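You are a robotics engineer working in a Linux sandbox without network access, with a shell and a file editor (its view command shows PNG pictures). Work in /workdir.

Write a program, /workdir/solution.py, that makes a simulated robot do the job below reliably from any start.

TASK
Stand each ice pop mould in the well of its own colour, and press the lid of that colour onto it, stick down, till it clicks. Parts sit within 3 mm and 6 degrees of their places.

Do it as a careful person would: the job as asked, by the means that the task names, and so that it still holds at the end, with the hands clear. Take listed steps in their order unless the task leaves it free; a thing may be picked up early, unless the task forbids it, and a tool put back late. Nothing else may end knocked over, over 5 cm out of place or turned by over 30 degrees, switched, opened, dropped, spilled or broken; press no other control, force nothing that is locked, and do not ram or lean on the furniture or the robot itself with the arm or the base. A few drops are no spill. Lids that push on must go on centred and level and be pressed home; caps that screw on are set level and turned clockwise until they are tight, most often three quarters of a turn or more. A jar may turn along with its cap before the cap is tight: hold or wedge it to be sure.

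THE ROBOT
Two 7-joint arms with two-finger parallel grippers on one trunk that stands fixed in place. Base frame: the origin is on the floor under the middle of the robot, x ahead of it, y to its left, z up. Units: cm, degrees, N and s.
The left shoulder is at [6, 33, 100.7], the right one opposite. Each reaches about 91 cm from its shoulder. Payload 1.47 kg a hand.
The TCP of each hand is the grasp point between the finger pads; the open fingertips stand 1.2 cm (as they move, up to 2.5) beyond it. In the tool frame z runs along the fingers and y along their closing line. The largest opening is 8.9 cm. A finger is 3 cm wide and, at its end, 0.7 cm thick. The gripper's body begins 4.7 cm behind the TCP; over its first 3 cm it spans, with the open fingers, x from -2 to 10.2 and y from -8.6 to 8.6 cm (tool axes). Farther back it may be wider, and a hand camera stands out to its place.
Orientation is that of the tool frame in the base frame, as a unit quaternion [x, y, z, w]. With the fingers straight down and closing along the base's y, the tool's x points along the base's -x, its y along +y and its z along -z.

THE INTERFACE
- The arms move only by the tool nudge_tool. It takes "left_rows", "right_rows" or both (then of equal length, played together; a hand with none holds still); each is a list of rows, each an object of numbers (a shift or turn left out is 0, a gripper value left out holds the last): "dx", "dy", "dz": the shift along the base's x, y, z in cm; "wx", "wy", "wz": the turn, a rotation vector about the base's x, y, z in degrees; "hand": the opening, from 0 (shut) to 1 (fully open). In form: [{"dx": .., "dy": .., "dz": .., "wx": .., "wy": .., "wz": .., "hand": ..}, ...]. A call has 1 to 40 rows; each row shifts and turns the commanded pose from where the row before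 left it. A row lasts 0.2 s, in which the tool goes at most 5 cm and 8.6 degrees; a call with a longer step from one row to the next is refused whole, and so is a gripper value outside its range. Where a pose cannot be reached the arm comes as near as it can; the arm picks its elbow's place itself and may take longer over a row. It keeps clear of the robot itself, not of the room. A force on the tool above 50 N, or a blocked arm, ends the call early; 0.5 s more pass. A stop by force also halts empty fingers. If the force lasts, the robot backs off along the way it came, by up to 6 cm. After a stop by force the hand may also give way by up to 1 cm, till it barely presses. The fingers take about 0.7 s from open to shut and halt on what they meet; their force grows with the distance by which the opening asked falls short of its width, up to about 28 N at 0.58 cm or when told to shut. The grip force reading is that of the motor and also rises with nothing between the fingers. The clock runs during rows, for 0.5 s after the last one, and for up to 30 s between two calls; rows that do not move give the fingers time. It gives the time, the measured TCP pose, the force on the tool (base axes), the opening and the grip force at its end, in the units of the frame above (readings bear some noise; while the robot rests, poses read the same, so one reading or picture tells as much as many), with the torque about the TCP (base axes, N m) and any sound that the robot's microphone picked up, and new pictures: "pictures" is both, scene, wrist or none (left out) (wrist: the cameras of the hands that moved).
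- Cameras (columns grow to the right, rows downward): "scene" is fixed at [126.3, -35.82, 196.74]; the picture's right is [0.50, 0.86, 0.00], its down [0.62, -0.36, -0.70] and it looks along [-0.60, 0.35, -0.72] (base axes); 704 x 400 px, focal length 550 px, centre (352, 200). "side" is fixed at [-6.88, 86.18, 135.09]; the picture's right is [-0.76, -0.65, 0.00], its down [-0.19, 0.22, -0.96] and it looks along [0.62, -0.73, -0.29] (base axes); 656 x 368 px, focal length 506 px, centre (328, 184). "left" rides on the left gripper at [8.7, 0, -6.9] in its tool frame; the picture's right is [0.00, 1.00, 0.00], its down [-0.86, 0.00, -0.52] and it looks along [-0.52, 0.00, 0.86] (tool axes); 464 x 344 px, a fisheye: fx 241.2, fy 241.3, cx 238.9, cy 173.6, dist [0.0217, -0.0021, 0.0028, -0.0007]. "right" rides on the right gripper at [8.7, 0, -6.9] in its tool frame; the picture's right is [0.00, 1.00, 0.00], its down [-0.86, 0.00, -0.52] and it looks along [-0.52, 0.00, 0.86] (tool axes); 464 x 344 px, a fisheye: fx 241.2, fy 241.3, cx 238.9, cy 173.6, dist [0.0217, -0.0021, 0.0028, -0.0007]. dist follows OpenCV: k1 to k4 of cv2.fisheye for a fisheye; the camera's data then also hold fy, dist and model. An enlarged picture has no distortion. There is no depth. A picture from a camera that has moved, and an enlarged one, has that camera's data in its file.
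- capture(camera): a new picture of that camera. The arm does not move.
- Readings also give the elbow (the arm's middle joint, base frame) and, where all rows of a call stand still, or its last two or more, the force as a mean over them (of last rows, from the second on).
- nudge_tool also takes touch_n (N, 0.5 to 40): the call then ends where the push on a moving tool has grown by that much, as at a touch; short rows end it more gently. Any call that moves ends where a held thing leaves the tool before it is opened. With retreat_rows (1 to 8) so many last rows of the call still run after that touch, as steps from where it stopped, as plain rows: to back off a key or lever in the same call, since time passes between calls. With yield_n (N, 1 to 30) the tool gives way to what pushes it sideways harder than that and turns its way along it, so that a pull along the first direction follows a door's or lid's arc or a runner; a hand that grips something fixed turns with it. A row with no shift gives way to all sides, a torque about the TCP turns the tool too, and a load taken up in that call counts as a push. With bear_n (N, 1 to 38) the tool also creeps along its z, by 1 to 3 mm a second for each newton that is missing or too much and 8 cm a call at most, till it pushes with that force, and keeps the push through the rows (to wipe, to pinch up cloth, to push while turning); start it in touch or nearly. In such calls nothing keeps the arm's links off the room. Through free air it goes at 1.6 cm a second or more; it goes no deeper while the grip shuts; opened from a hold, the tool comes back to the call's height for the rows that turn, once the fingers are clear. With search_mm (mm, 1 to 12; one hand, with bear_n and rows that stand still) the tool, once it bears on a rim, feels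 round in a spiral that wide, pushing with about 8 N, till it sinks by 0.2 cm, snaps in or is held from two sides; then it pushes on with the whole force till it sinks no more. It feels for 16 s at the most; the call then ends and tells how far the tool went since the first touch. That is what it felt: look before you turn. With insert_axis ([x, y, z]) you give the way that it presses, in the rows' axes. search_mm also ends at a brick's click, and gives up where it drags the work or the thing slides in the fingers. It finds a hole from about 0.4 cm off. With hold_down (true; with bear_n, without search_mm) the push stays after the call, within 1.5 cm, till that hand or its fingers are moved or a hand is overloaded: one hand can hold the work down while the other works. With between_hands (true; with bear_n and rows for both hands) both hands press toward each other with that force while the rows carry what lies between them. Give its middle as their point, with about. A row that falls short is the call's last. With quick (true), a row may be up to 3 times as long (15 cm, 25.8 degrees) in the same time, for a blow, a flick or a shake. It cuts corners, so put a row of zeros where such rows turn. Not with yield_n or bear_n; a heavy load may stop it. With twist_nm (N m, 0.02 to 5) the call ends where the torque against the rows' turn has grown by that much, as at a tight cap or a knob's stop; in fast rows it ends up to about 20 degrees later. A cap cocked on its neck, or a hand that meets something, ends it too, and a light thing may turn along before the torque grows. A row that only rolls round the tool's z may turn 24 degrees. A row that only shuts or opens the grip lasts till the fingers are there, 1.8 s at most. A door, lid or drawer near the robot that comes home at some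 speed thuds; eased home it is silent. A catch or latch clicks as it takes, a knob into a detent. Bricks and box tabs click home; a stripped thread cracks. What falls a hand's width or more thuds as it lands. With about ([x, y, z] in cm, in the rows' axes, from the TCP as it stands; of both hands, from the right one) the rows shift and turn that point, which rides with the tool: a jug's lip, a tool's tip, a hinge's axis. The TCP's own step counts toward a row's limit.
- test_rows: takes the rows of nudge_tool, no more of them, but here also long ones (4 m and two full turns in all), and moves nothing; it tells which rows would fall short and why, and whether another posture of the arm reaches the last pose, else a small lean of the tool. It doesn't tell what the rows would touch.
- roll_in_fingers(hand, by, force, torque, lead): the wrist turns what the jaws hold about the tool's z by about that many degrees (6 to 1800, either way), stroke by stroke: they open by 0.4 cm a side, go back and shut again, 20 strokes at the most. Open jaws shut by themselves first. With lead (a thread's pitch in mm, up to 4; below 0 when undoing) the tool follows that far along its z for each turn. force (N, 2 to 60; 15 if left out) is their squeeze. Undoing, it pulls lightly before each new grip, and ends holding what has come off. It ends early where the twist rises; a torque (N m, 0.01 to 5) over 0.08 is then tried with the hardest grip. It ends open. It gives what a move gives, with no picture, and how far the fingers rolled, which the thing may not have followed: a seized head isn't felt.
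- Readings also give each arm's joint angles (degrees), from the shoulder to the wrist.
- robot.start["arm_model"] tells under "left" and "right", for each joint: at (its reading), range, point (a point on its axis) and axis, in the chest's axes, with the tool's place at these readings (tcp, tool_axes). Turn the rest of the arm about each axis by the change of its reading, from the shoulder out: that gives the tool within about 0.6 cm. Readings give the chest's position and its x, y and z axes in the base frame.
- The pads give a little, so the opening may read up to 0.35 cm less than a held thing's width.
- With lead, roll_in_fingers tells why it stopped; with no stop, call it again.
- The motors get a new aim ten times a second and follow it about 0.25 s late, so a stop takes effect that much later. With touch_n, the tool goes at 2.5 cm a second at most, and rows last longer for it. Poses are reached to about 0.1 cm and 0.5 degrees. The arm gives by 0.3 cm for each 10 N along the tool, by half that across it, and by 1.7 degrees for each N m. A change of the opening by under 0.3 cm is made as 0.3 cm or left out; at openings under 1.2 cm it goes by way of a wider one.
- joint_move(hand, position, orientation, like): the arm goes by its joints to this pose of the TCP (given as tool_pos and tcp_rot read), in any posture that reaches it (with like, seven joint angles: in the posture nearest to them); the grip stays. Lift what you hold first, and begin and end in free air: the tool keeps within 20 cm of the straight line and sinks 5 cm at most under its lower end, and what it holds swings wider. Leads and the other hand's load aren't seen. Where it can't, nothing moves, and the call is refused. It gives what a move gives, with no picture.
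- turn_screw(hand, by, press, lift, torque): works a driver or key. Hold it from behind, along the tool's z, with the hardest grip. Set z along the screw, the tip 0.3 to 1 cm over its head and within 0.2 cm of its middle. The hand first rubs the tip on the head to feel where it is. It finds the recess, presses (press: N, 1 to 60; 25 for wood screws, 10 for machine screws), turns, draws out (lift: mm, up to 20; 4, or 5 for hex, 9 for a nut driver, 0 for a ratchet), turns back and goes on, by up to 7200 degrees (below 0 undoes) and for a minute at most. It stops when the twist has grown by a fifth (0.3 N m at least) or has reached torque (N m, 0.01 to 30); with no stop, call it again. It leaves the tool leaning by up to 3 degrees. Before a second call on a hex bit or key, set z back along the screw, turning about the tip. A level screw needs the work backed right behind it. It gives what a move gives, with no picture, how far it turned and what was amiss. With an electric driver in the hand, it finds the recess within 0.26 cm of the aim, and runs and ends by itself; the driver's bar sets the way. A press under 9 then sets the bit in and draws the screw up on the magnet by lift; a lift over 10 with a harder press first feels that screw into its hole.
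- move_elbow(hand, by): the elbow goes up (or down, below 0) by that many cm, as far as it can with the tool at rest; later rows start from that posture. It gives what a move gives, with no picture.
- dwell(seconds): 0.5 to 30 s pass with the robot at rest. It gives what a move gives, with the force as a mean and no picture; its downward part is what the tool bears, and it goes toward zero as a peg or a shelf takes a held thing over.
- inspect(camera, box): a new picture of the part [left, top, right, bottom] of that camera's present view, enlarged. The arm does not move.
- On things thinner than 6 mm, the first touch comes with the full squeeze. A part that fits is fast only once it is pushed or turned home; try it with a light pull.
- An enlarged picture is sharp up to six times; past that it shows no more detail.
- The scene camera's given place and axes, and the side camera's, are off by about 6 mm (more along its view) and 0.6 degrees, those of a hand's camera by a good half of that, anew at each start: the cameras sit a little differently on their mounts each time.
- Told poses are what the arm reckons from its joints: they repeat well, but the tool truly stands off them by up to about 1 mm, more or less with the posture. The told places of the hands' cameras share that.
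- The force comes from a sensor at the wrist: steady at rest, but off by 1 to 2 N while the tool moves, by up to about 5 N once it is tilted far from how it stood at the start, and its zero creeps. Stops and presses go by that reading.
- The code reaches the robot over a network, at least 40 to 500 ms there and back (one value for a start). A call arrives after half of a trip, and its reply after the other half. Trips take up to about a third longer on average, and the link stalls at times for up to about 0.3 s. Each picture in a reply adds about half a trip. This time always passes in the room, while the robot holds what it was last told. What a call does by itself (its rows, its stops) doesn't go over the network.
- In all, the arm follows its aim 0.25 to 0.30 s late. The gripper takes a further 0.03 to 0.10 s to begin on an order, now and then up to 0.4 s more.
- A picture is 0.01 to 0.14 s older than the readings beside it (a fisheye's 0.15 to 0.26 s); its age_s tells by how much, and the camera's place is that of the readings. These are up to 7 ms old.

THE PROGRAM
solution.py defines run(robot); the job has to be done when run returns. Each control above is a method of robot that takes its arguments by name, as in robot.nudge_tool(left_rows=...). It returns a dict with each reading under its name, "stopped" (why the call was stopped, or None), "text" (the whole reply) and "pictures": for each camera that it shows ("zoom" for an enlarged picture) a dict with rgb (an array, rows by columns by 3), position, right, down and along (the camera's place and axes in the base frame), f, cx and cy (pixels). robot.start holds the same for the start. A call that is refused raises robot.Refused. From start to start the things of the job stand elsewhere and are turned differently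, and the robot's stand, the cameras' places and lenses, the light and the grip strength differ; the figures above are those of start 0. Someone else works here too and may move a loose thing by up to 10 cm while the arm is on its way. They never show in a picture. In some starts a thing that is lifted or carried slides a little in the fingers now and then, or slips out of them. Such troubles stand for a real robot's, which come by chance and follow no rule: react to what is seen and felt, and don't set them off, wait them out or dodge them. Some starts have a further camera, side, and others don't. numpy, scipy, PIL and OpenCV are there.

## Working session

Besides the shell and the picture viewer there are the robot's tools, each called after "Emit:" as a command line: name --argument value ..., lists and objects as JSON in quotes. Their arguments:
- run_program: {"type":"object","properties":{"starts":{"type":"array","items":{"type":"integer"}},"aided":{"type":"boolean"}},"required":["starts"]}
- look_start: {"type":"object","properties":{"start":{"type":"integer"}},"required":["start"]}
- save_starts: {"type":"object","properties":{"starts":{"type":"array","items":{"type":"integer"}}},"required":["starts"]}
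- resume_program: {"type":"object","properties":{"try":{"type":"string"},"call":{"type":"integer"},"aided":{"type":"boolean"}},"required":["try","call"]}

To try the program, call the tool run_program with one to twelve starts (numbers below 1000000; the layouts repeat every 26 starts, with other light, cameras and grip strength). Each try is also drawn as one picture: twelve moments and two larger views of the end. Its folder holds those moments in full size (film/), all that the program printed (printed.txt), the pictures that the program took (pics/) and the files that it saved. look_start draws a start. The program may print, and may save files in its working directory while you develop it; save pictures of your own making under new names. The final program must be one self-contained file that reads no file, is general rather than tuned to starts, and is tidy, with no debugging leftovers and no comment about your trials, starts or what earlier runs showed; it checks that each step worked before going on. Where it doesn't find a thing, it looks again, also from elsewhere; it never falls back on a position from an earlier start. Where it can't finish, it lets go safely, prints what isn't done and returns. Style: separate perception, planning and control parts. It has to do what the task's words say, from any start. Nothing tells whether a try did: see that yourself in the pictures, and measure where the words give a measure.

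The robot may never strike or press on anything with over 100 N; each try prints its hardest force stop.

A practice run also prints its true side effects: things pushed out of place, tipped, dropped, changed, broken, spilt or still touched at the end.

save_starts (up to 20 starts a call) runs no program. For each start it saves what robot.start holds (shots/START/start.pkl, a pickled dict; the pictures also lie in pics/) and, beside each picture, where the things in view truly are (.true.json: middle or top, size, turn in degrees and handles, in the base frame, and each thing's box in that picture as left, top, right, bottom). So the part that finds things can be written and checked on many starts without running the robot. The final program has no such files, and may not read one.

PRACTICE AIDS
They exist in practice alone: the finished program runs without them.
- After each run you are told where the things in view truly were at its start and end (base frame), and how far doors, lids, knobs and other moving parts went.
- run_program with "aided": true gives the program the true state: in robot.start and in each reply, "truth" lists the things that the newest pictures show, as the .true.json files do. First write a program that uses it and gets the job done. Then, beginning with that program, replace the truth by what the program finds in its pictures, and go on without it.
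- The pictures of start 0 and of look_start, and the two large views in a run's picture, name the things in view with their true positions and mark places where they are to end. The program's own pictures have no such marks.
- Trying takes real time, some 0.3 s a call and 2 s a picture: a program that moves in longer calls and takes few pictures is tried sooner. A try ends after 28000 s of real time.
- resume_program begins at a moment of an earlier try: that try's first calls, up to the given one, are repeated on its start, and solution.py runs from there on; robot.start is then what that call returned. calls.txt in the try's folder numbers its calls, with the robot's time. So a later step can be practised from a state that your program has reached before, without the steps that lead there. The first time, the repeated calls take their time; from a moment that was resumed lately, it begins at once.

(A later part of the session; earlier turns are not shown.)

```bash
cd /workdir && cat src/i_job.py
```

```text
# =============================================================================
# Control: the job
# =============================================================================

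class Job:
    # The effort that the job may take, one part, and one hold of a part; a step counts 1 and a setback 4.
    JOB_EFFORT, EFFORT, HOLD_EFFORT = 200, 64, 16
    PROBES = 12  # how often a lid is set on its mould's rim before the hand looks again
    NUDGES = ((0, 0), (0.3, 0), (-0.3, 0), (0, 0.25), (0, -0.25), (0.6, 0), (-0.6, 0))  # along and across the pads
    # Where the camera looks over the table from (x, y), and where it looks again if need be.
    LOOKOUTS = (((50, 34), (50, 16), (50, -2), (50, -18), (48, -34)),
                ((62, 42), (38, 45), (62, 18), (62, -18), (38, -48), (62, -45)))

    def __init__(self, robot):
        self.hands = [Hand(robot, side) for side in HANDS]
        self.refused = robot.Refused
        self.scene = Scene()
        self.planner = Planner(self.scene, self.hands)
        self.efforts = Counter()
        self.effort_at_pick = 0

    @property
    def holder(self):
        return next((hand for hand in self.hands if hand.load is not None), None)

    # ---- moving ----

    def travel(self, hand, pose, posture):
        if max(gap_between(hand.pose, pose)) < 0.8:
            return
        stops = self.planner.route(hand, pose, posture)
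        if stops is None and hand.pose[2, 3] < self.scene.table + 20:
            hand.move([shift(z=self.scene.table + 22 - hand.pose[2, 3]) @ hand.pose])
            stops = self.planner.route(hand, pose, posture)
        if stops is None:
            raise Setback(f"the {hand.side} hand has no clear way")
        hand.travel(stops)

    def park(self, hand):
        self.travel(hand, *hand.arm.parked)

    def go_alone(self, hand, pose, posture):
        self.park(self.planner.other(hand))
        self.travel(hand, pose, posture)

    # ---- looking ----

    def look_around(self, lookouts):
        views, table = [], self.scene.table
        for x, y in lookouts:
            hand = self.holder or self.hands[y < 0]
            eyes = [(x, y, table + 38), (x - 8, y, table + 36)] + [(x + 5, 0.6 * y, table + 38)] * (hand is self.holder)
            options = self.planner.viewpoints(hand, eyes, (max(x, 58), y, table))
            if options:
                self.go_alone(hand, *options[0][1:])
                views.append((hand, hand.look(screens=solids_of(hand.carried()))))
        return views

    def calibrate(self, hand):
        views = []
        for stop in self.planner.calibration_stops(hand):
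            self.go_alone(hand, *stop)
            views.append(hand.look(self.scene.rack_corners()))
        if len(views) < 3:
            raise Setback(f"the {hand.side} camera can't get a view of the rack")
        rough = Search(views).polish(WELLS, self.scene.rack, np.diag([0.4, 0.4, 0.3, 0, 0, 2])[[0, 1, 2, 5]])
        mount, rack, share = calibrate(views, rough, [])
        if share < FAINT:
            raise Setback(f"the {hand.side} camera's views of the rack don't agree")
        hand.mount, self.scene.rack = mount, rack

    def survey(self, thorough):
        """Find the rack and all parts; the cameras are calibrated on the rack the first time."""
        views, missing = [], None
        for lookouts in [sum(self.LOOKOUTS, ())] if thorough else self.LOOKOUTS:
            views += self.look_around(lookouts)
            if not self.scene.find_rack([view for _, view in views]):
                continue
            for hand in self.hands[::-1]:
                if hand.mount is None:
                    self.calibrate(hand)
            for hand, view in views:
                view.pose = view.told @ hand.mount
            wanted = [part for part in self.undone() if self.holder is None or part != self.holder.load.part]
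            missing = self.scene.find_parts([view for _, view in views], wanted)
            if not missing:
                break
        if missing is None:
            raise Missing("the rack is not to be seen")
        if self.scene.zone is None:
            self.scene.mark_zone()

    def check_surroundings(self, hand):
        for kind, colour in self.scene.gone(hand.look(screens=solids_of(hand.carried()))):
            self.scene.forget((kind, colour))
            raise Missing(f"the {colour} {kind} is no longer where it was")

    def check_load(self, holder, viewer):
        """Measure with the viewer's camera how the held part sits in the holder's fingers."""
        screens = [] if viewer is holder else hand_screens(holder.pose, holder.opening)
        guess, others = holder.load, self.scene.pieces()
        for widen in (False, True):
            if widen:
                guess = find_load(viewer.look(screens=screens), holder.pose, guess, others)
            view = viewer.look(guess.moved(holder.pose).corners(), screens)
            load = measure_load(view, holder.pose, guess, others)
            if load is not None:
                holder.load = load
                return
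        raise Setback(f"the {guess.colour} {guess.kind} isn't seen in the fingers as it should be")

    def check_seated(self, hand, part):
        """The measured pose of a part that should be in its place."""
        piece = self.scene.seat(part)
        outline = piece.corners() if part[0] == "lid" else apply(piece.pose, piece.solids[0].upper)
        pose = self.scene.measure_seated(hand.look(outline), part, hand.carried())
        if pose is None:
            if part[0] == "mould":  # a lid that has clicked can't have come off
                self.scene.forget(part)
            raise Missing(f"the {part[1]} {part[0]} isn't seen in its place")
        return pose

    def check_place(self, hand, part):
        """Measure the pose at which the part will first touch its place."""
        if part[0] == "lid":
            return self.check_seated(hand, ("mould", part[1])) @ shift(z=MOULD_HEIGHT + LID_TOUCH) @ turn(x=180)
        if not self.scene.measure_rack(hand.look(self.scene.rack_corners()), hand.carried()):
            raise Missing("the rack isn't seen where it was")
        return self.scene.seat(part).pose

    # ---- to the work and back ----

    def arrive(self, hand, visit):
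        self.go_alone(hand, visit.gate, visit.posture)
        self.check_surroundings(hand)
        if hand.load is not None:
            self.check_load(hand, hand)

    @staticmethod
    def approach(hand, visit, work, opening=None):
        """Go to just over the corrected work pose; returns False if that needs a new plan."""
        distance, angle = gap_between(visit.work, work)
        above = shift(*visit.above[:3, 3] - visit.work[:3, 3]) @ work
        if distance > 1.2 or angle > 12 or not np.isfinite(hand.arm.solve([above, work], leeway=0.2)[1]).all():
            return False
        way_in = [] if hand.way_out else [above, above]
        hand.way_out = [above, visit.gate] if gap_between(above, visit.gate)[0] > 2 else [above]
        hand.move(way_in + [shift(z=visit.near) @ work], opening)
        return True

    def bring(self, hand, visit, goal):
        """Bring the load to just over the goal. Returns the tool's pose for the goal, or None for a new plan."""
        work = goal @ inverse(hand.load.pose)
        if not self.approach(hand, visit, work):
            return None
        view = hand.look(hand.carried()[0].corners())
        return None if has_slid(view, hand.pose, hand.load, self.scene.pieces()) else work

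    @staticmethod
    def take(hand, work, part, grasp):
        hand.open(grasp.width + PICK_PLAY)
        if hand.feel(work) > 0.3:
            raise Setback(f"the fingers met something on their way to the {part[1]} {part[0]}")
        hand.grip(load_of(part, grasp), grasp.width)

    @staticmethod
    def lower(hand, work, beyond):
        """Lower the load to the work pose, or till it touches up to so far beyond it."""
        height = hand.feel(shift(z=-beyond) @ work) - beyond
        if height > 0.6:
            raise Setback(f"the {hand.load.colour} {hand.load.kind} met something {height:.1f} cm too high")

    def stand_in(self, hand, work):
        """Lower the mould into its well; where it meets the well's rim, try a little to the sides."""
        across = np.r_[unit(work[:2, 1]), 0]
        along, rim = np.cross(across, [0, 0, 1]), WELL_HEIGHT - PLATE_HEIGHT
        for x, y in self.NUDGES:
            spot = shift(*x * along + y * across) @ work
            if x or y:
                hand.glide([shift(z=0.7) @ hand.pose, shift(z=rim + 0.5) @ spot], 1.5)
            height = hand.feel(shift(z=-0.5) @ spot) - 0.5
            if height < 0.6:
                return
            if abs(height - rim) > 0.9:
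                break
        raise Setback(f"the {hand.load.colour} mould met something {height:.1f} cm too high")

    def press_on(self, hand, work):
        """Set the lid on lightly here and there till it drops over its mould's rim, then press it home."""
        lid, depth = work @ hand.load.pose, CAP_LIP - LID_TOUCH
        axis, lift = lid[:3, 2], shift(*-2.2 * depth * lid[:3, 2])
        self.lower(hand, lift @ work, 0.0)
        zero, search, spot = (hand.force, hand.torque), RimSearch(), work
        hand.clicked, on_rim = False, 0.4 * depth  # a lid that stays higher than this is on the rim
        for _ in range(self.PROBES):
            hand.set_on(spot, 6 * axis)
            lip = apply(hand.measured @ hand.load.pose, [0, 0, CAP_LIP])
            place = apply(inverse(lid), lip)
            height = CAP_LIP - place[2]
            if hand.clicked or height < on_rim:
                hand.press_till_click(axis, zero)
                break
            if height > on_rim + 1.2 * depth:  # the earlier, lower spots were not on the rim
                search = RimSearch()
            on_rim = max(on_rim, height - 0.6 * depth)
            search.missed(place[:2], hand.contact(lip, zero) @ lid[:3, :2])
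            last, spot = spot, shift(*lid[:3, :2] @ search.aim) @ work
            hand.glide([lift @ last, lift @ spot], 1.5)
        if not hand.clicked:
            raise Setback(f"the {hand.load.colour} lid didn't click")

    # ---- the steps ----

    def reach_for(self, part, hand, grasp, visit, opening):
        """Go to just over the loose part. Returns the tool's pose for the grasp, or None for a new plan."""
        self.arrive(hand, visit)
        if hand.opening < opening - 1.0:  # narrower fingers might hide the part
            hand.open(opening)
        if not self.scene.measure_loose(hand.look(self.scene.loose[part].corners()), part):
            raise Missing(f"the {part[1]} {part[0]} isn't seen where it was")
        work = self.scene.loose[part].pose @ grasp.pose
        return work if self.approach(hand, visit, work, opening) else None

    def pick(self, part, hand, grasp, visit):
        work = self.reach_for(part, hand, grasp, visit, grasp.width + PICK_PLAY)
        if work is not None:
            self.take(hand, work, part, grasp)
            self.scene.forget(part)
            self.effort_at_pick = self.efforts[part]
            hand.way_out = self.planner.way_from_edge(hand) or hand.way_out
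            hand.back_out()

    def drag(self, part, hand, grasp, visit, way):
        work = self.reach_for(part, hand, grasp, visit, 0.0)
        if work is not None:
            hand.open(0.0)
            if not 0 < hand.feel(shift(z=-1.7) @ work) < 2.5:  # the part may first rock under the fingers
                raise Setback(f"the fingertips didn't come down on the {part[1]} {part[0]}")
            hand.set_on(hand.measured, np.array([0, 0, -5.0]))
            hand.way_out = [shift(*way, DRAG_LIFT) @ work]
            hand.glide([shift(*way) @ hand.pose], 0.8)
            self.scene.loose[part] = self.scene.loose[part].moved(shift(*way))
            hand.back_out()
            self.check_surroundings(hand)

    def pass_over(self, plan):
        giver, grasp = self.holder, plan.grasp
        taker = self.planner.other(giver)
        self.go_alone(giver, plan.gate, plan.posture)
        self.travel(taker, plan.taker_gate, plan.taker_posture)
        self.check_load(giver, taker)
        work = giver.carried()[0].pose @ grasp.pose
        distance, angle = gap_between(work @ shift(z=-HANDOVER_BACK), plan.taker_gate)
        if distance > 3 or angle > 12:
            return
        taker.way_out = [work @ shift(z=-HANDOVER_BACK)]
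        taker.move([work @ shift(z=-4.2)], grasp.width + PICK_PLAY)
        self.take(taker, work, giver.load.part, grasp)
        taker.way_out, giver.way_out = [], [giver.pose @ shift(z=-HANDOVER_BACK)]
        giver.open(giver.opening + PICK_PLAY)
        giver.back_out()
        self.park(giver)

    def leave(self, hand):
        """Let go of the load on the table."""
        piece = hand.load.moved(hand.measured)
        self.scene.loose[piece.part] = piece
        hand.open(hand.opening + PICK_PLAY)
        hand.back_out()

    def put_down(self, visit):
        hand = self.holder
        goal = visit.work @ hand.load.pose
        self.arrive(hand, visit)
        work = self.bring(hand, visit, goal)
        if work is not None:
            self.lower(hand, work, 0.3)
            self.leave(hand)

    def release(self, hand):
        """Be rid of the load on a free spot, going by touch alone."""
        visit = self.planner.release_visit(hand)
        if visit is None:
            raise Setback("there is no free spot on the table")
        self.go_alone(hand, visit.gate, visit.posture)
        self.approach(hand, visit, visit.work)
        hand.feel(shift(z=-0.5) @ visit.work)
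        self.leave(hand)

    def seat(self, visit):
        hand, scene = self.holder, self.scene
        part = hand.load.part
        within = inverse(scene.seat(part).pose) @ visit.work @ hand.load.pose  # one way round or the other
        self.arrive(hand, visit)
        work = self.bring(hand, visit, self.check_place(hand, part) @ within)
        if work is None:
            return
        if part[0] == "mould":
            self.stand_in(hand, work)
        else:
            self.press_on(hand, work)
        hand.open(hand.opening + RELEASE_PLAY)
        scene.seated.add(part)
        self.planner.unlucky.clear()
        hand.back_out()
        self.check_seated(hand, part)

    def advance(self, part, plan, relay):
        try:
            if plan is None:
                self.release(self.holder)
            elif isinstance(plan, Fetch):
                self.pick(part, plan.hand, plan.grasp, plan.visit)
            elif isinstance(plan, Drag):
                self.drag(part, *plan)
            elif isinstance(plan, Handover):
                self.pass_over(plan)
            elif relay:
                self.put_down(plan)
            else:
                self.seat(plan)
        except Setback:
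            if plan is not None and part not in self.scene.seated:
                self.planner.blame(plan)
            raise

    # ---- the whole job ----

    def undone(self):
        return [part for part in PARTS if part not in self.scene.seated]

    def ready(self, part):
        return self.efforts[part] < self.EFFORT and (part[0] == "mould" or ("mould", part[1]) in self.scene.seated)

    def turn(self, part):
        """Moulds go before lids, and a part that gives trouble waits for the others.

        One that has fallen by the rack goes first, as there is less room there with each part.
        """
        if self.scene.lies_by_rack(part) and self.efforts[part] < 20:
            return -1
        return self.efforts[part] // 5 + 1.5 * (part[0] == "lid")

    def next_step(self):
        """The next step, or None. A step without a plan puts the held part away."""
        if self.holder is not None:
            part = self.holder.load.part
            hopeful = self.ready(part) and self.efforts[part] < self.effort_at_pick + self.HOLD_EFFORT
            return hopeful and self.planner.next_step([part]) or Step(part, None, True)
        parts = [part for part in self.undone() if part in self.scene.loose and self.ready(part)]
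        parts.sort(key=lambda part: (self.turn(part), self.scene.exposure(np.eye(4), self.scene.loose[part])))
        groups = [list(group) for _, group in itertools.groupby(parts, self.turn)]
        steps = (self.planner.next_step(group) or next(filter(None, map(self.planner.make_room, group)), None)
                 for group in groups)
        return next(filter(None, steps), None)

    def run(self):
        """Work till all is done or nothing more can be; returns the parts that are not in place."""
        setbacks, known, stuck = 0, False, 0
        while self.undone() and stuck < 2 and sum(self.efforts.values()) < self.JOB_EFFORT:
            step, undone = None, len(self.undone())
            try:
                for hand in self.hands:
                    hand.back_out()
                if not known:
                    self.survey(thorough=stuck > 0 or setbacks > 2)
                step = self.next_step()
                known, stuck = step is not None, 0 if step else stuck + 1
                if step is None:
                    self.planner.unlucky.clear()
                else:
                    self.efforts[step.part] += 1
                    self.advance(*step)
            except (Setback, self.refused) as setback:
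                print(f"Setback: {setback}.")
                self.efforts[step and step.part] += 4
                setbacks += 1
                known = known and self.holder is not None and not isinstance(setback, Missing)
            if len(self.undone()) < undone:
                setbacks = 0
        for hand in self.hands:
            with contextlib.suppress(Setback, self.refused):
                hand.back_out()
                if hand.load is not None:
                    self.release(hand)
                self.park(hand)
        return self.undone()


def run(robot):
    undone = Job(robot).run()
    print("Not done: " + ", ".join(f"{colour} {kind}" for kind, colour in undone) if undone else "All done.")
```

```bash
cd /workdir && sed -n 72,205p src/g_plan.py
```

```text
    """True for one of each two grasps that differ only by half a turn of the part."""
    return grasp.pose[:2, 1].sum() > 0


def cheapest(plans):
    return min((plan for plan in plans if plan is not None), key=lambda plan: plan.cost, default=None)


def between(start, end, spacing=1.5):
    """Poses along the straight line from one pose to another."""
    step = step_between(start, end)
    return [stepped(start, share * step) for share in np.linspace(0, 1, int(np.linalg.norm(step[:3]) / spacing) + 2)]


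class RimSearch:
    """Guesses where a mould's mouth lies, from where its lid met the rim. Spots are in the lid's axes."""
    SPOTS = np.mgrid[-0.75:0.76:0.03, -0.75:0.76:0.03].transpose(1, 2, 0)

    def __init__(self):
        distance = np.linalg.norm(self.SPOTS, axis=2)
        self.odds = np.exp(-0.5 * (distance / 0.13) ** 2) + 0.04 * np.exp(-0.5 * (distance / 0.3) ** 2)
        self.aim, self.strays = np.zeros(2), [np.zeros(2)]

    def missed(self, spot, contact):
        """Aim anew after the lid stayed up at the spot; it has to go toward the side on which it touched."""
        offsets = self.SPOTS - spot
        self.odds *= 1 - 0.85 * np.exp(-(np.linalg.norm(offsets, axis=2) / 0.09) ** 4)
        self.odds *= np.exp(5 / (3 + len(self.strays)) * unit(offsets) @ unit(contact / [2.5, 1.0]))
        self.strays.append(spot - self.aim)
        likeliest = self.SPOTS.reshape(-1, 2)[cv2.GaussianBlur(self.odds, (0, 0), 1.3).argmax()]
        self.aim = likeliest - np.mean(self.strays, 0)


def load_of(part, grasp):
    """The part as the grasp holds it, in the tool's frame."""
    return Piece(*part, inverse(grasp.pose))


class Planner:
    """Chooses hands, grasps and ways. It reads the hands' state, and moves nothing."""

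    def __init__(self, scene, hands):
        self.scene, self.hands = scene, hands
        self.unlucky = []  # tool poses of steps that went wrong

    def blame(self, plan):
        visit = getattr(plan, "visit", plan)
        self.unlucky += [visit.gate, visit.work] if isinstance(visit, Visit) else [plan.gate]

    def doubts(self, tools):
        """The extra cost of tool poses that are much like unlucky ones; the third time they are given up."""
        count = sum(np.linalg.norm((tools - pose) * [10, 10, 10, 1], axis=(1, 2)) < 4 for pose in self.unlucky)
        return np.where(count < 3, 2.0 * count, np.inf)

    def other(self, hand):
        return self.hands[1 - self.hands.index(hand)]

    # ---- through free air ----

    def route(self, hand, pose, posture):
        """A clear way for the arm's joints to take the hand to the pose, as a list of (pose, posture), or None."""
        other = self.other(hand)
        extra = [hand_points(other.pose, other.opening)] + [apply(piece.pose, SURFACES[piece.kind])
                                                            for piece in other.carried()]
        obstacles = Obstacles(self.scene, extra=np.concatenate(extra))
        best, least = None, np.inf
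        for stops in self.detours(hand, pose, posture):
            corners = [hand.joints] + [stop[1] for stop in stops]
            legs = [hand.arm.sweep(start, end) for start, end in zip(corners, corners[1:])]
            if any(leg[:, 2, 3].min() < min(leg[0, 2, 3], leg[-1, 2, 3]) - 4.5 for leg in legs):
                continue
            tools = np.concatenate(legs)
            clearance = obstacles.headroom(tools, hand.opening, hand.load)
            exposure = np.zeros(1) if hand.load is None else self.scene.exposure(tools, hand.load)
            cost = 10 * max(1.4 - clearance, 0) + max(exposure.max() - exposure[[0, -1]].max() - 2, 0)
            if clearance > 0.5 and cost < least:
                best, least = stops, cost
            if least == 0:
                break
        return best

    @staticmethod
    def detours(hand, pose, posture):
        """Lists of stops that end at the pose: the direct way, then by stops higher up, then by stops nearer as well."""
        yield [(pose, posture)]
        for pull in (0, 5):
            vias = np.array([hand.pose, hand.arm.forward((hand.joints + posture) / 2)[0][0], pose])
            vias[1, :3, 3] = (hand.pose[:3, 3] + pose[:3, 3]) / 2
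            vias[:, :2, 3] += pull * unit(hand.arm.shoulder[:2] - vias[:, :2, 3])
            vias[:, 2, 3] += 6
            first, middle, last = ([stop] if strain < np.inf else [] for *stop, strain in zip(vias, *hand.arm.solve(vias)))
            for stops in filter(None, (middle, first, last, first + last, first + middle + last)):
                yield stops + [(pose, posture)]
        yield first + [hand.arm.parked] + last + [(pose, posture)]

    def viewpoints(self, hand, eyes, target):
        """Ways (cost, pose, posture) to look at the target from one of the eyes, the easiest first."""
        poses = []
        for eye in eyes:
            along = unit(np.subtract(target, eye))
            right = unit(np.cross(along, [1, 0, 0]))
            camera = shift(*eye)
            camera[:3, :3] = np.c_[right, np.cross(along, right), along]
            poses += [camera @ turn(z=roll) @ inverse(CAMERA) for roll in range(0, 360, 30)]
        postures, strains = hand.arm.solve(poses)
        costs = strains + np.abs(postures - hand.joints).max(1) / 300
        obstacles = Obstacles(self.scene)
        return [(costs[k], poses[k], postures[k]) for k in np.argsort(costs) if np.isfinite(costs[k])
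                and obstacles.headroom([poses[k] @ shift(z=2)], hand.opening, hand.load) > 2
                and (hand.load is None or self.scene.exposure(poses[k], hand.load) < 8)]

    def calibration_stops(self, hand, count=5):
        """Stops from which the camera sees the rack, turned as differently as can be."""
        middle = self.scene.rack[:3, 3]
        eyes = [middle + [x, y, 31] for x in (-22, -11, 0, 9) for y in (-22, -11, 0, 11, 22)]
        options = self.viewpoints(hand, eyes, middle)
        options = [option for option in options if option[0] < options[0][0] + 1.0]
        chosen = options[:1]
        while 0 < len(chosen) < count:
            chosen.append(max(options, key=lambda option: min(
                np.linalg.norm((option[1] @ CAMERA - taken[1] @ CAMERA)[:3, :3] * [1, 0, 3]) for taken in chosen)))
        return [option[1:] for option in sorted(chosen, key=lambda option: option[2][6])]

    # ---- down to the work ----

    def visit(self, hand, works, load, opening, around, socket=0.0, sight=None):
        """The best visit to one of the tool poses, with the load one way and open fingers the other.

        The load comes straight down from above the height `socket`. `sight` is a piece that
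        the camera should see from the gate.
        """
        ways, nears, fingers = [], [], corners_of(hand_boxes(opening))
        for work in works:
            if work[2, 2] > -0.5 or not hand.arm.may_reach(work):
```

```bash
cd /workdir && cat src/d_scene.py src/h_hand.py
```

```text
# =============================================================================
# Perception: where everything is
# =============================================================================

FOUND = 0.45  # the least share of a silhouette that has to fit
# Shares of edges that have to fit: of the rack, of a held part, of a free part, and to leave no doubt.
FAINT, MEASURED, CLEAR, SURE = 0.3, 0.4, 0.5, 0.7
# How far a pose may be off, along and about its three axes.
RACK_SPREAD = [0.4, 0.4, 0.03, 0.02, 0.02, 1.0]
RESTING_SPREAD = [1.0, 1.0, 0.1, 0.4, 0.4, 15]
LEANING_SPREAD = [1.0, 1.0, 0.7, 10, 10, 15]
LOAD_SPREAD = [0.5, 0.1, 0.5, 1.5, 8, 2.5]  # a held part moves mostly in the plane of the pads
UNTURNED_SPREAD = [0.5, 0.05, 0.5, 0.2, 0.2, 1.0]


Fit = namedtuple("Fit", "pose share cover")  # with the shares of its edges and of its silhouette that fit


def merit(fit):
    return fit.share + 1.5 * fit.cover


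def convinces(fit):
    return fit.share > SURE or fit.cover > 0.6 and fit.share + fit.cover / 3 > SURE


def refine(view, body, pose, spread, others):
    """Measure a body that may be well off the given pose, if need be starting from all sides of it."""
    search = Search([view], others)

    def fit_from(start):
        found, share = measure([view], body, start, spread, others)
        return Fit(found, share, search.match(body, found).share)

    first = fit_from(pose)
    if first.share > SURE:
        return first
    steps = np.diag(spread)[np.array(spread) > [0.3] * 3 + [3] * 3]
    fits = [first] + [fit_from(nudged(pose, step)) for step in np.r_[steps, -steps]]
    if max(fit.share for fit in fits) < CLEAR:
        fits.append(fit_from(search.polish(body, pose, steps / 2)))
    least = max(fit.cover for fit in fits) - 0.2
    best = max((fit for fit in fits if fit.cover > least), key=lambda fit: fit.share)
    return fit_from(best.pose) if best.share > first.share + 0.04 or first.cover < least else first


def measure_piece(view, piece, spread, others):
    """The fit of a piece that may have shifted and turned about its middle."""
    frame = shift(*piece.middle())
    centred = piece.moved(inverse(frame))
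    fit = refine(view, [centred], frame, spread, others)
    return fit._replace(pose=fit.pose @ centred.pose)


def lookalikes(piece, table):
    """The ways of resting on the table that look much like the piece from afar."""
    (x, y), upright = piece.pose[:2, 2], piece.upright()
    base = shift(*piece.middle()[:2], table) @ turn(z=heading(piece.pose) if upright else np.degrees(np.arctan2(x, -y)))
    return [Piece(*piece.part, base @ turn(z=flip) @ rest) for rest in RESTS[piece.kind]
            for flip in ((0,) if upright else (0, 180)) if (abs(rest[2, 2]) > 0.9) == upright]


class Scene:
    """What is known of the table: the rack, the parts in place in it and the loose parts."""

    def __init__(self):
        self.rack = None
        self.seated = set()
        self.loose = {}
        self.refuted = []  # pieces that a close look did not bear out
        self.zone = None   # outline of the area where the job's things stood, free of other things

    @property
    def table(self):
        return TABLE_HEIGHT if self.rack is None else self.rack[2, 3]

    @staticmethod
    def in_rack(part):
        """The part at its place, in the rack's frame."""
        kind, colour = part
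        pose = well_pose(colour) @ shift(z=PLATE_HEIGHT)
        return Piece(kind, colour, pose if kind == "mould" else pose @ shift(z=MOULD_HEIGHT + LID_HOME) @ turn(x=180))

    def seat(self, part):
        return self.in_rack(part).moved(self.rack)

    def rack_body(self):
        return WELLS + [self.in_rack(part) for part in PARTS if part in self.seated]

    def rack_corners(self):
        return np.concatenate([well.corners() for well in placed(WELLS, self.rack)])

    def pieces(self, but=()):
        known = [] if self.rack is None else placed(self.rack_body(), self.rack)
        return [piece for piece in known + list(self.loose.values()) if piece.part not in but]

    def find_rack(self, views):
        """Look for the rack all over the table; returns whether it was found."""
        search, body = Search(views), self.rack_body()
        score, share, pose = max(search.matches(body, self.table, sweep=360), key=lambda match: match.score,
                                 default=Match(0.0, 0.0, None))
        if share < FOUND / 3:  # from above, the wells show mostly their white floors
            return False
        if self.rack is None or search.match(body, self.rack).score < 0.8 * score:
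            self.rack = pose
        return True

    def forget(self, part):
        self.seated.discard(part)
        self.loose.pop(part, None)

    def credit(self, piece):
        """Less than 1 for a piece that is much like a refuted one."""
        return 0.6 ** sum(other.part == piece.part and np.linalg.norm(other.middle() - piece.middle()) < 2
                          and abs(other.pose[:3, 2] @ piece.pose[:3, 2]) > 0.9 for other in self.refuted)

    def best_match(self, search, part):
        """The score and pose that fit a part best: where it was, at its place or anywhere on the table."""
        body = [Piece(*part)]
        known = [self.seat(part)] + ([self.loose[part]] if part in self.loose else [])
        options = [(1.1, search.match(body, piece.pose)) for piece in known]
        for index, rest in enumerate(RESTS[part[0]]):
            weight, sweep = (0.9, 360) if index else (1.0, 180)  # parts are likelier to stand
            options += [(weight, match) for match in search.matches(body, self.table, rest, sweep)]
        for _, match in sorted(options, key=lambda option: -option[1].score)[:2]:
            options.append((0.75, search.lean(Piece(*part, match.pose))))
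        options = [(weight * self.credit(Piece(*part, match.pose)) * match.score, match.pose)
                   for weight, match in options if match.share > FOUND]
        if part in self.loose and search.cover(known[1:])[1] < 6:
            options.append((20.0, known[1].pose))  # out of sight, it is taken to be where it was
        return max(options, key=lambda option: option[0], default=(0.0, None))

    def find_parts(self, views, wanted):
        """Look for the wanted parts anew; returns those that aren't found."""
        search = Search(views, self.pieces(but=wanted))
        for colour in COLOURS:
            # A mould and its lid look much alike, so each in turn gets the first choice.
            outcomes = []
            for order in itertools.permutations(part for part in wanted if part[1] == colour):
                branch, total, found = search.branch(), 0.0, []
                for part in order:
                    score, pose = self.best_match(branch, part)
                    if pose is not None:
                        total += score
                        found.append(Piece(*part, pose))
                        branch.explain(found[-1:])
                outcomes.append((total, branch, found))
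            _, search, found = max(outcomes, key=lambda outcome: outcome[0])
            for part in order:
                self.forget(part)
            for piece in found:
                if piece.kind == "mould" and gap_between(piece.pose, self.seat(piece.part).pose)[0] < 0.01:
                    self.seated.add(piece.part)
                else:
                    self.loose[piece.part] = piece  # a lid counts as loose till it is heard to click
        return [part for part in wanted if part not in self.seated and part not in self.loose]

    def lies_by_rack(self, part):
        piece = self.loose[part]
        return not piece.upright() and np.linalg.norm((self.rack_corners() - piece.middle())[:, :2], axis=1).min() < 10

    def mark_zone(self):
        corners = np.concatenate([piece.corners() for piece in self.pieces()])
        self.zone = cv2.convexHull(corners[:, :2].astype(np.float32))

    def within_zone(self, point):
        """How far the point lies within the zone; below zero outside of it."""
        return cv2.pointPolygonTest(self.zone, (float(point[0]), float(point[1])), True)

    def to_safety(self, points):
        """The shifts (x, y) that bring the points well away from the table's edges, which may be close to the zone."""
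        low, high = self.zone[:, 0].min(0) + 10, self.zone[:, 0].max(0) - 10
        return np.clip(points[..., :2], low, [np.inf, high[1]]) - points[..., :2]

    def exposure(self, tools, load):
        """For each tool pose, how far the load is from where it would stay on the table if it fell."""
        return np.linalg.norm(self.to_safety(np.asarray(tools) @ np.r_[load.middle(), 1]), axis=-1)

    def gone(self, view):
        """The loose parts in whose place the view shows bare table."""
        covered, result = view.silhouette(view.screens, 2), []
        for part, piece in self.loose.items():
            if view.contains(view.project(piece.corners())).all():
                labels = view.labels[view.silhouette(solids_of([piece])) & ~covered]
                if len(labels) > 60 and (labels == WOOD).mean() > 0.6 and shows(labels, piece.colour).mean() < 0.12:
                    result.append(part)
        return result

    def measure_loose(self, view, part):
        """Correct a loose part's pose, or forget the part if it isn't seen; returns whether it was."""
        piece = self.loose.pop(part)

        def fits(guesses, spread):
            return [measure_piece(view, guess, spread, self.pieces()) for guess in guesses]

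        best, = fits([piece], RESTING_SPREAD)
        if best.share < SURE:
            best = max([best] + fits(lookalikes(piece, self.table), RESTING_SPREAD), key=merit)
        if not convinces(best):
            best = max(fits([piece, piece.reversed()], LEANING_SPREAD), key=merit)
            best = best._replace(share=best.share - 0.1)  # with more freedom, more fits by chance
        if convinces(best):
            self.loose[part] = Piece(*part, best.pose)
        else:
            self.refuted.append(piece)
        return part in self.loose

    def measure_rack(self, view, others):
        """Correct the rack's pose; returns whether it was seen."""
        body = [piece for piece in self.rack_body() if piece.kind != "lid"]
        others = others + self.pieces(but=[piece.part for piece in body])
        pose, share, _ = refine(view, body, self.rack, RACK_SPREAD, others)
        if share > FAINT:
            self.rack = pose
        return share > FAINT

    def measure_seated(self, view, part, others):
        """The pose of a part that is in its place, or None."""
        piece = self.seat(part)
        frame = self.seat(("mould", piece.colour)).pose @ shift(z=MOULD_HEIGHT)
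        body = [piece.moved(inverse(frame))]
        found, share, _ = refine(view, body, frame, [0.4, 0.4, 0.08, 1.0, 1.0, 3], others + self.pieces(but=[part]))
        if share < CLEAR:
            return None
        if gap_between(frame, found)[0] > 0.8:  # more than the play in a well: the rack has moved
            self.rack = shift(*(found - frame)[:2, 3]) @ self.rack
        return found @ body[0].pose


def measure_load(view, tool, load, others):
    """The piece in the fingers, in the tool's frame, or None if it isn't seen there."""
    def credence(fit):
        """A turn looks much like a shift along the line of sight; of such fits the lesser move is believed."""
        distance, angle = gap_between(tool, fit[0])
        return fit[1] - min(0.03 * ((distance / 0.25) ** 2 + (angle / 2.5) ** 2), 0.07)

    fits = refine(view, [load], tool, LOAD_SPREAD, others), measure([view], [load], tool, UNTURNED_SPREAD, others)
    return load.moved(inverse(tool) @ max(fits, key=credence)[0]) if fits[0].share > MEASURED else None


def has_slid(view, tool, load, others):
    """Whether the piece fits the view clearly better somewhere else in the fingers."""
    here = measure([view], [load], tool, [0.01] * 3 + [0.05] * 3, others, REACHES[-2:])[1]
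    pose, share, _ = refine(view, [load], tool, LOAD_SPREAD, others)
    return share > here + 0.2 and np.abs(load.moved(pose).corners() - load.moved(tool).corners()).max() > 0.3


def find_load(view, tool, load, others):
    """Roughly where a piece is that has swung or slid far in the fingers, in the tool's frame."""
    search = Search([view], others)
    pose = max((tool @ turn(y=angle) for angle in range(-120, 121, 10)),
               key=lambda trial: search.cover([load.moved(trial)])[0])
    return load.moved(inverse(tool) @ search.polish([load], pose, np.diag(LOAD_SPREAD)[[0, 2, 4]]))


# =============================================================================
# Control: one hand
# =============================================================================

class Setback(Exception):
    """A step did not work out; the job plans anew and goes on from there."""


class Missing(Setback):
    """A thing isn't where it was, so the table has to be looked over even with a part in the hand."""


class Hand:
    """Moves one hand and keeps track of its pose and of what it holds."""

    def __init__(self, robot, side):
        self.robot, self.side = robot, side
        self.arm = Arm(robot.start, side)
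        self.lens = View(robot.start["pictures"][side])
        self.mount = None     # correction of the camera's told pose, once it is calibrated
        self.load = None      # the held piece, in the tool's frame
        self.held_width = 0.0
        self.way_out = []     # poses by which the hand leaves its present work
        self.clicked = False  # whether a click was heard since the fingers last shut
        self.read(robot.start)
        self.pose = self.measured

    def read(self, reply):
        self.joints, self.force, self.torque, self.opening, position, rotation = (
            np.array(reply[f"{self.side}_{name}"], float)[()]
            for name in ("joint angles", "wrist_force", "wrist_torque", "opening", "tool_pos", "tcp_rot"))
        self.measured = shift(*position)
        self.measured[:3, :3] = Rotation.from_quat(rotation).as_matrix()
        self.settled = False

    def carried(self):
        """The held piece in the base frame, as a list."""
        return [] if self.load is None else [self.load.moved(self.pose)]

    # ---- moving ----

    def command(self, target, control, **arguments):
        """Call a control that is to end at the target pose; returns whether it was stopped early."""
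        reply = control(**arguments)
        self.read(reply)
        self.pose = self.measured if reply["stopped"] else target
        self.clicked |= bool(re.search("heard:.*(snap|click)", reply["text"]))
        if self.load is not None and self.opening < 0.45 * self.held_width:
            lost, self.load, self.pose = self.load, None, self.measured
            raise Setback(f"the {lost.colour} {lost.kind} slipped out of the {self.side} hand")
        return bool(reply["stopped"])

    def glide(self, poses, pace=2.5, opening=None, **options):
        """Go straight from pose to pose at that many cm a row, and set the fingers on the way."""
        rows = []
        for start, end in zip([self.pose] + poses, poses):
            step = step_between(start, end)
            count = int(max(np.linalg.norm(step[:3]) / pace, np.linalg.norm(step[3:]) / 5)) + 1
            rows += [dict(zip(("dx", "dy", "dz", "wx", "wy", "wz"), map(float, step / count)))] * count
        if opening is not None:
            rows[0] = dict(rows[0], hand=float(min(opening / FULL_OPENING, 1.0)))
        return any(self.command(poses[-1], self.robot.nudge_tool, **{f"{self.side}_rows": rows[k:k + 40]}, **options)
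                   for k in range(0, len(rows), 40))

    def expect(self, target):
        distance, angle = gap_between(self.measured, target)
        if distance > 0.8 or angle > 3:
            self.pose = self.measured
            raise Setback(f"the {self.side} hand stopped {distance:.1f} cm and {angle:.0f} degrees short")

    def move(self, poses, opening=None):
        self.glide(poses, opening=opening)
        self.expect(poses[-1])

    def travel(self, stops):
        """Go by the joints from stop to stop."""
        for pose, posture in stops:
            try:
                self.command(pose, self.robot.joint_move, hand=self.side, position=pose[:3, 3].tolist(),
                             orientation=Rotation.from_matrix(pose[:3, :3]).as_quat().tolist(), like=posture.tolist())
            except self.robot.Refused:
                self.glide(list(self.arm.sweep(self.joints, posture)[1:-1]) + [pose], pace=4.0)
            self.expect(pose)

    def back_out(self):
        way, self.way_out = self.way_out, []
        if way:
            self.move(way)

    # ---- touching ----

    def glide_true(self, target, pace, **options):
        """Go to the target, making up first for what the arm stands off its aim."""
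        aim, self.pose = self.pose, self.measured
        return self.glide([aim, target], pace, **options)

    def feel(self, target):
        """Go straight toward the target till something is in the way; returns how much of the way is left."""
        for _ in range(3):
            start = self.pose
            if not self.glide_true(target, 0.5, touch_n=3.0):
                self.expect(target)
                return 0.0
            left = gap_between(self.pose, target)[0]
            if left < 0.9 or gap_between(start, self.pose)[0] < 0.25:
                break
        return left

    def set_on(self, target, push):
        """Go to the target and so much further that the tool would push on it with that force."""
        self.glide_true(stepped(target, self.arm.give(self.joints) @ push), 0.4)

    def contact(self, point, zero):
        """Where, seen from the point, the load is pushed; `zero` is the force and torque without a push."""
        force, torque = self.force - zero[0], 100 * (self.torque - zero[1])
        return np.cross(force, torque - np.cross(point - self.measured[:3, 3], force)) / (force @ force + 1)

    def press_till_click(self, axis, zero):
        """Push along the axis, harder step by step and never sideways, then ease off."""
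        for push in (15, 25, 34, 42):
            step = self.arm.give(self.joints) @ (push * axis + self.force - zero[0])
            if self.glide([stepped(self.pose, step)], 0.5) or self.clicked:
                break
        self.glide([self.measured], 1.0)

    # ---- the fingers ----

    def set_fingers(self, opening):
        rows = [{"hand": float(min(opening / FULL_OPENING, 1.0))}]
        self.command(self.pose, self.robot.nudge_tool, **{f"{self.side}_rows": rows})

    def open(self, opening):
        self.load = None
        if abs(self.opening - min(opening, FULL_OPENING)) > 0.3:
            self.set_fingers(opening)

    def grip(self, load, width):
        """Shut the fingers on the load; they open again if they don't meet its width."""
        self.set_fingers(0.0)
        if not max(width - 0.5, 0.5 * width) < self.opening < width + 0.45:
            met = self.opening
            self.open(width + PICK_PLAY)
            raise Setback(f"the fingers shut to {met:.1f} cm on the {load.colour} {load.kind}")
        self.load, self.held_width, self.clicked = load, self.opening, False

    # ---- the camera ----

    def look(self, points=None, screens=()):
        """A view from the hand's camera: all of it, or enlarged around the points."""
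        if not self.settled:
            time.sleep(0.4)
            self.settled = True
        mount = np.eye(4) if self.mount is None else self.mount
        if points is None:
            picture = self.robot.capture(camera=self.side)["pictures"][self.side]
        else:
            pixels = self.lens.project(points, self.pose @ CAMERA @ mount)
            half = np.clip(0.55 * np.ptp(pixels, axis=0).max() + 14, 40, self.lens.size.min() // 2 - 1)
            middle = np.clip((pixels.min(0) + pixels.max(0)) / 2, half, self.lens.size - half)
            corner, size = (middle - half).astype(int), int(2 * half)
            box = [*corner.tolist(), *(corner + size).tolist()]
            picture = self.robot.inspect(camera=self.side, box=box)["pictures"]["zoom"]
        self.pose = camera_pose(picture) @ inverse(CAMERA)
        return View(picture, mount, hand_screens(self.pose, self.opening) + list(screens))
```

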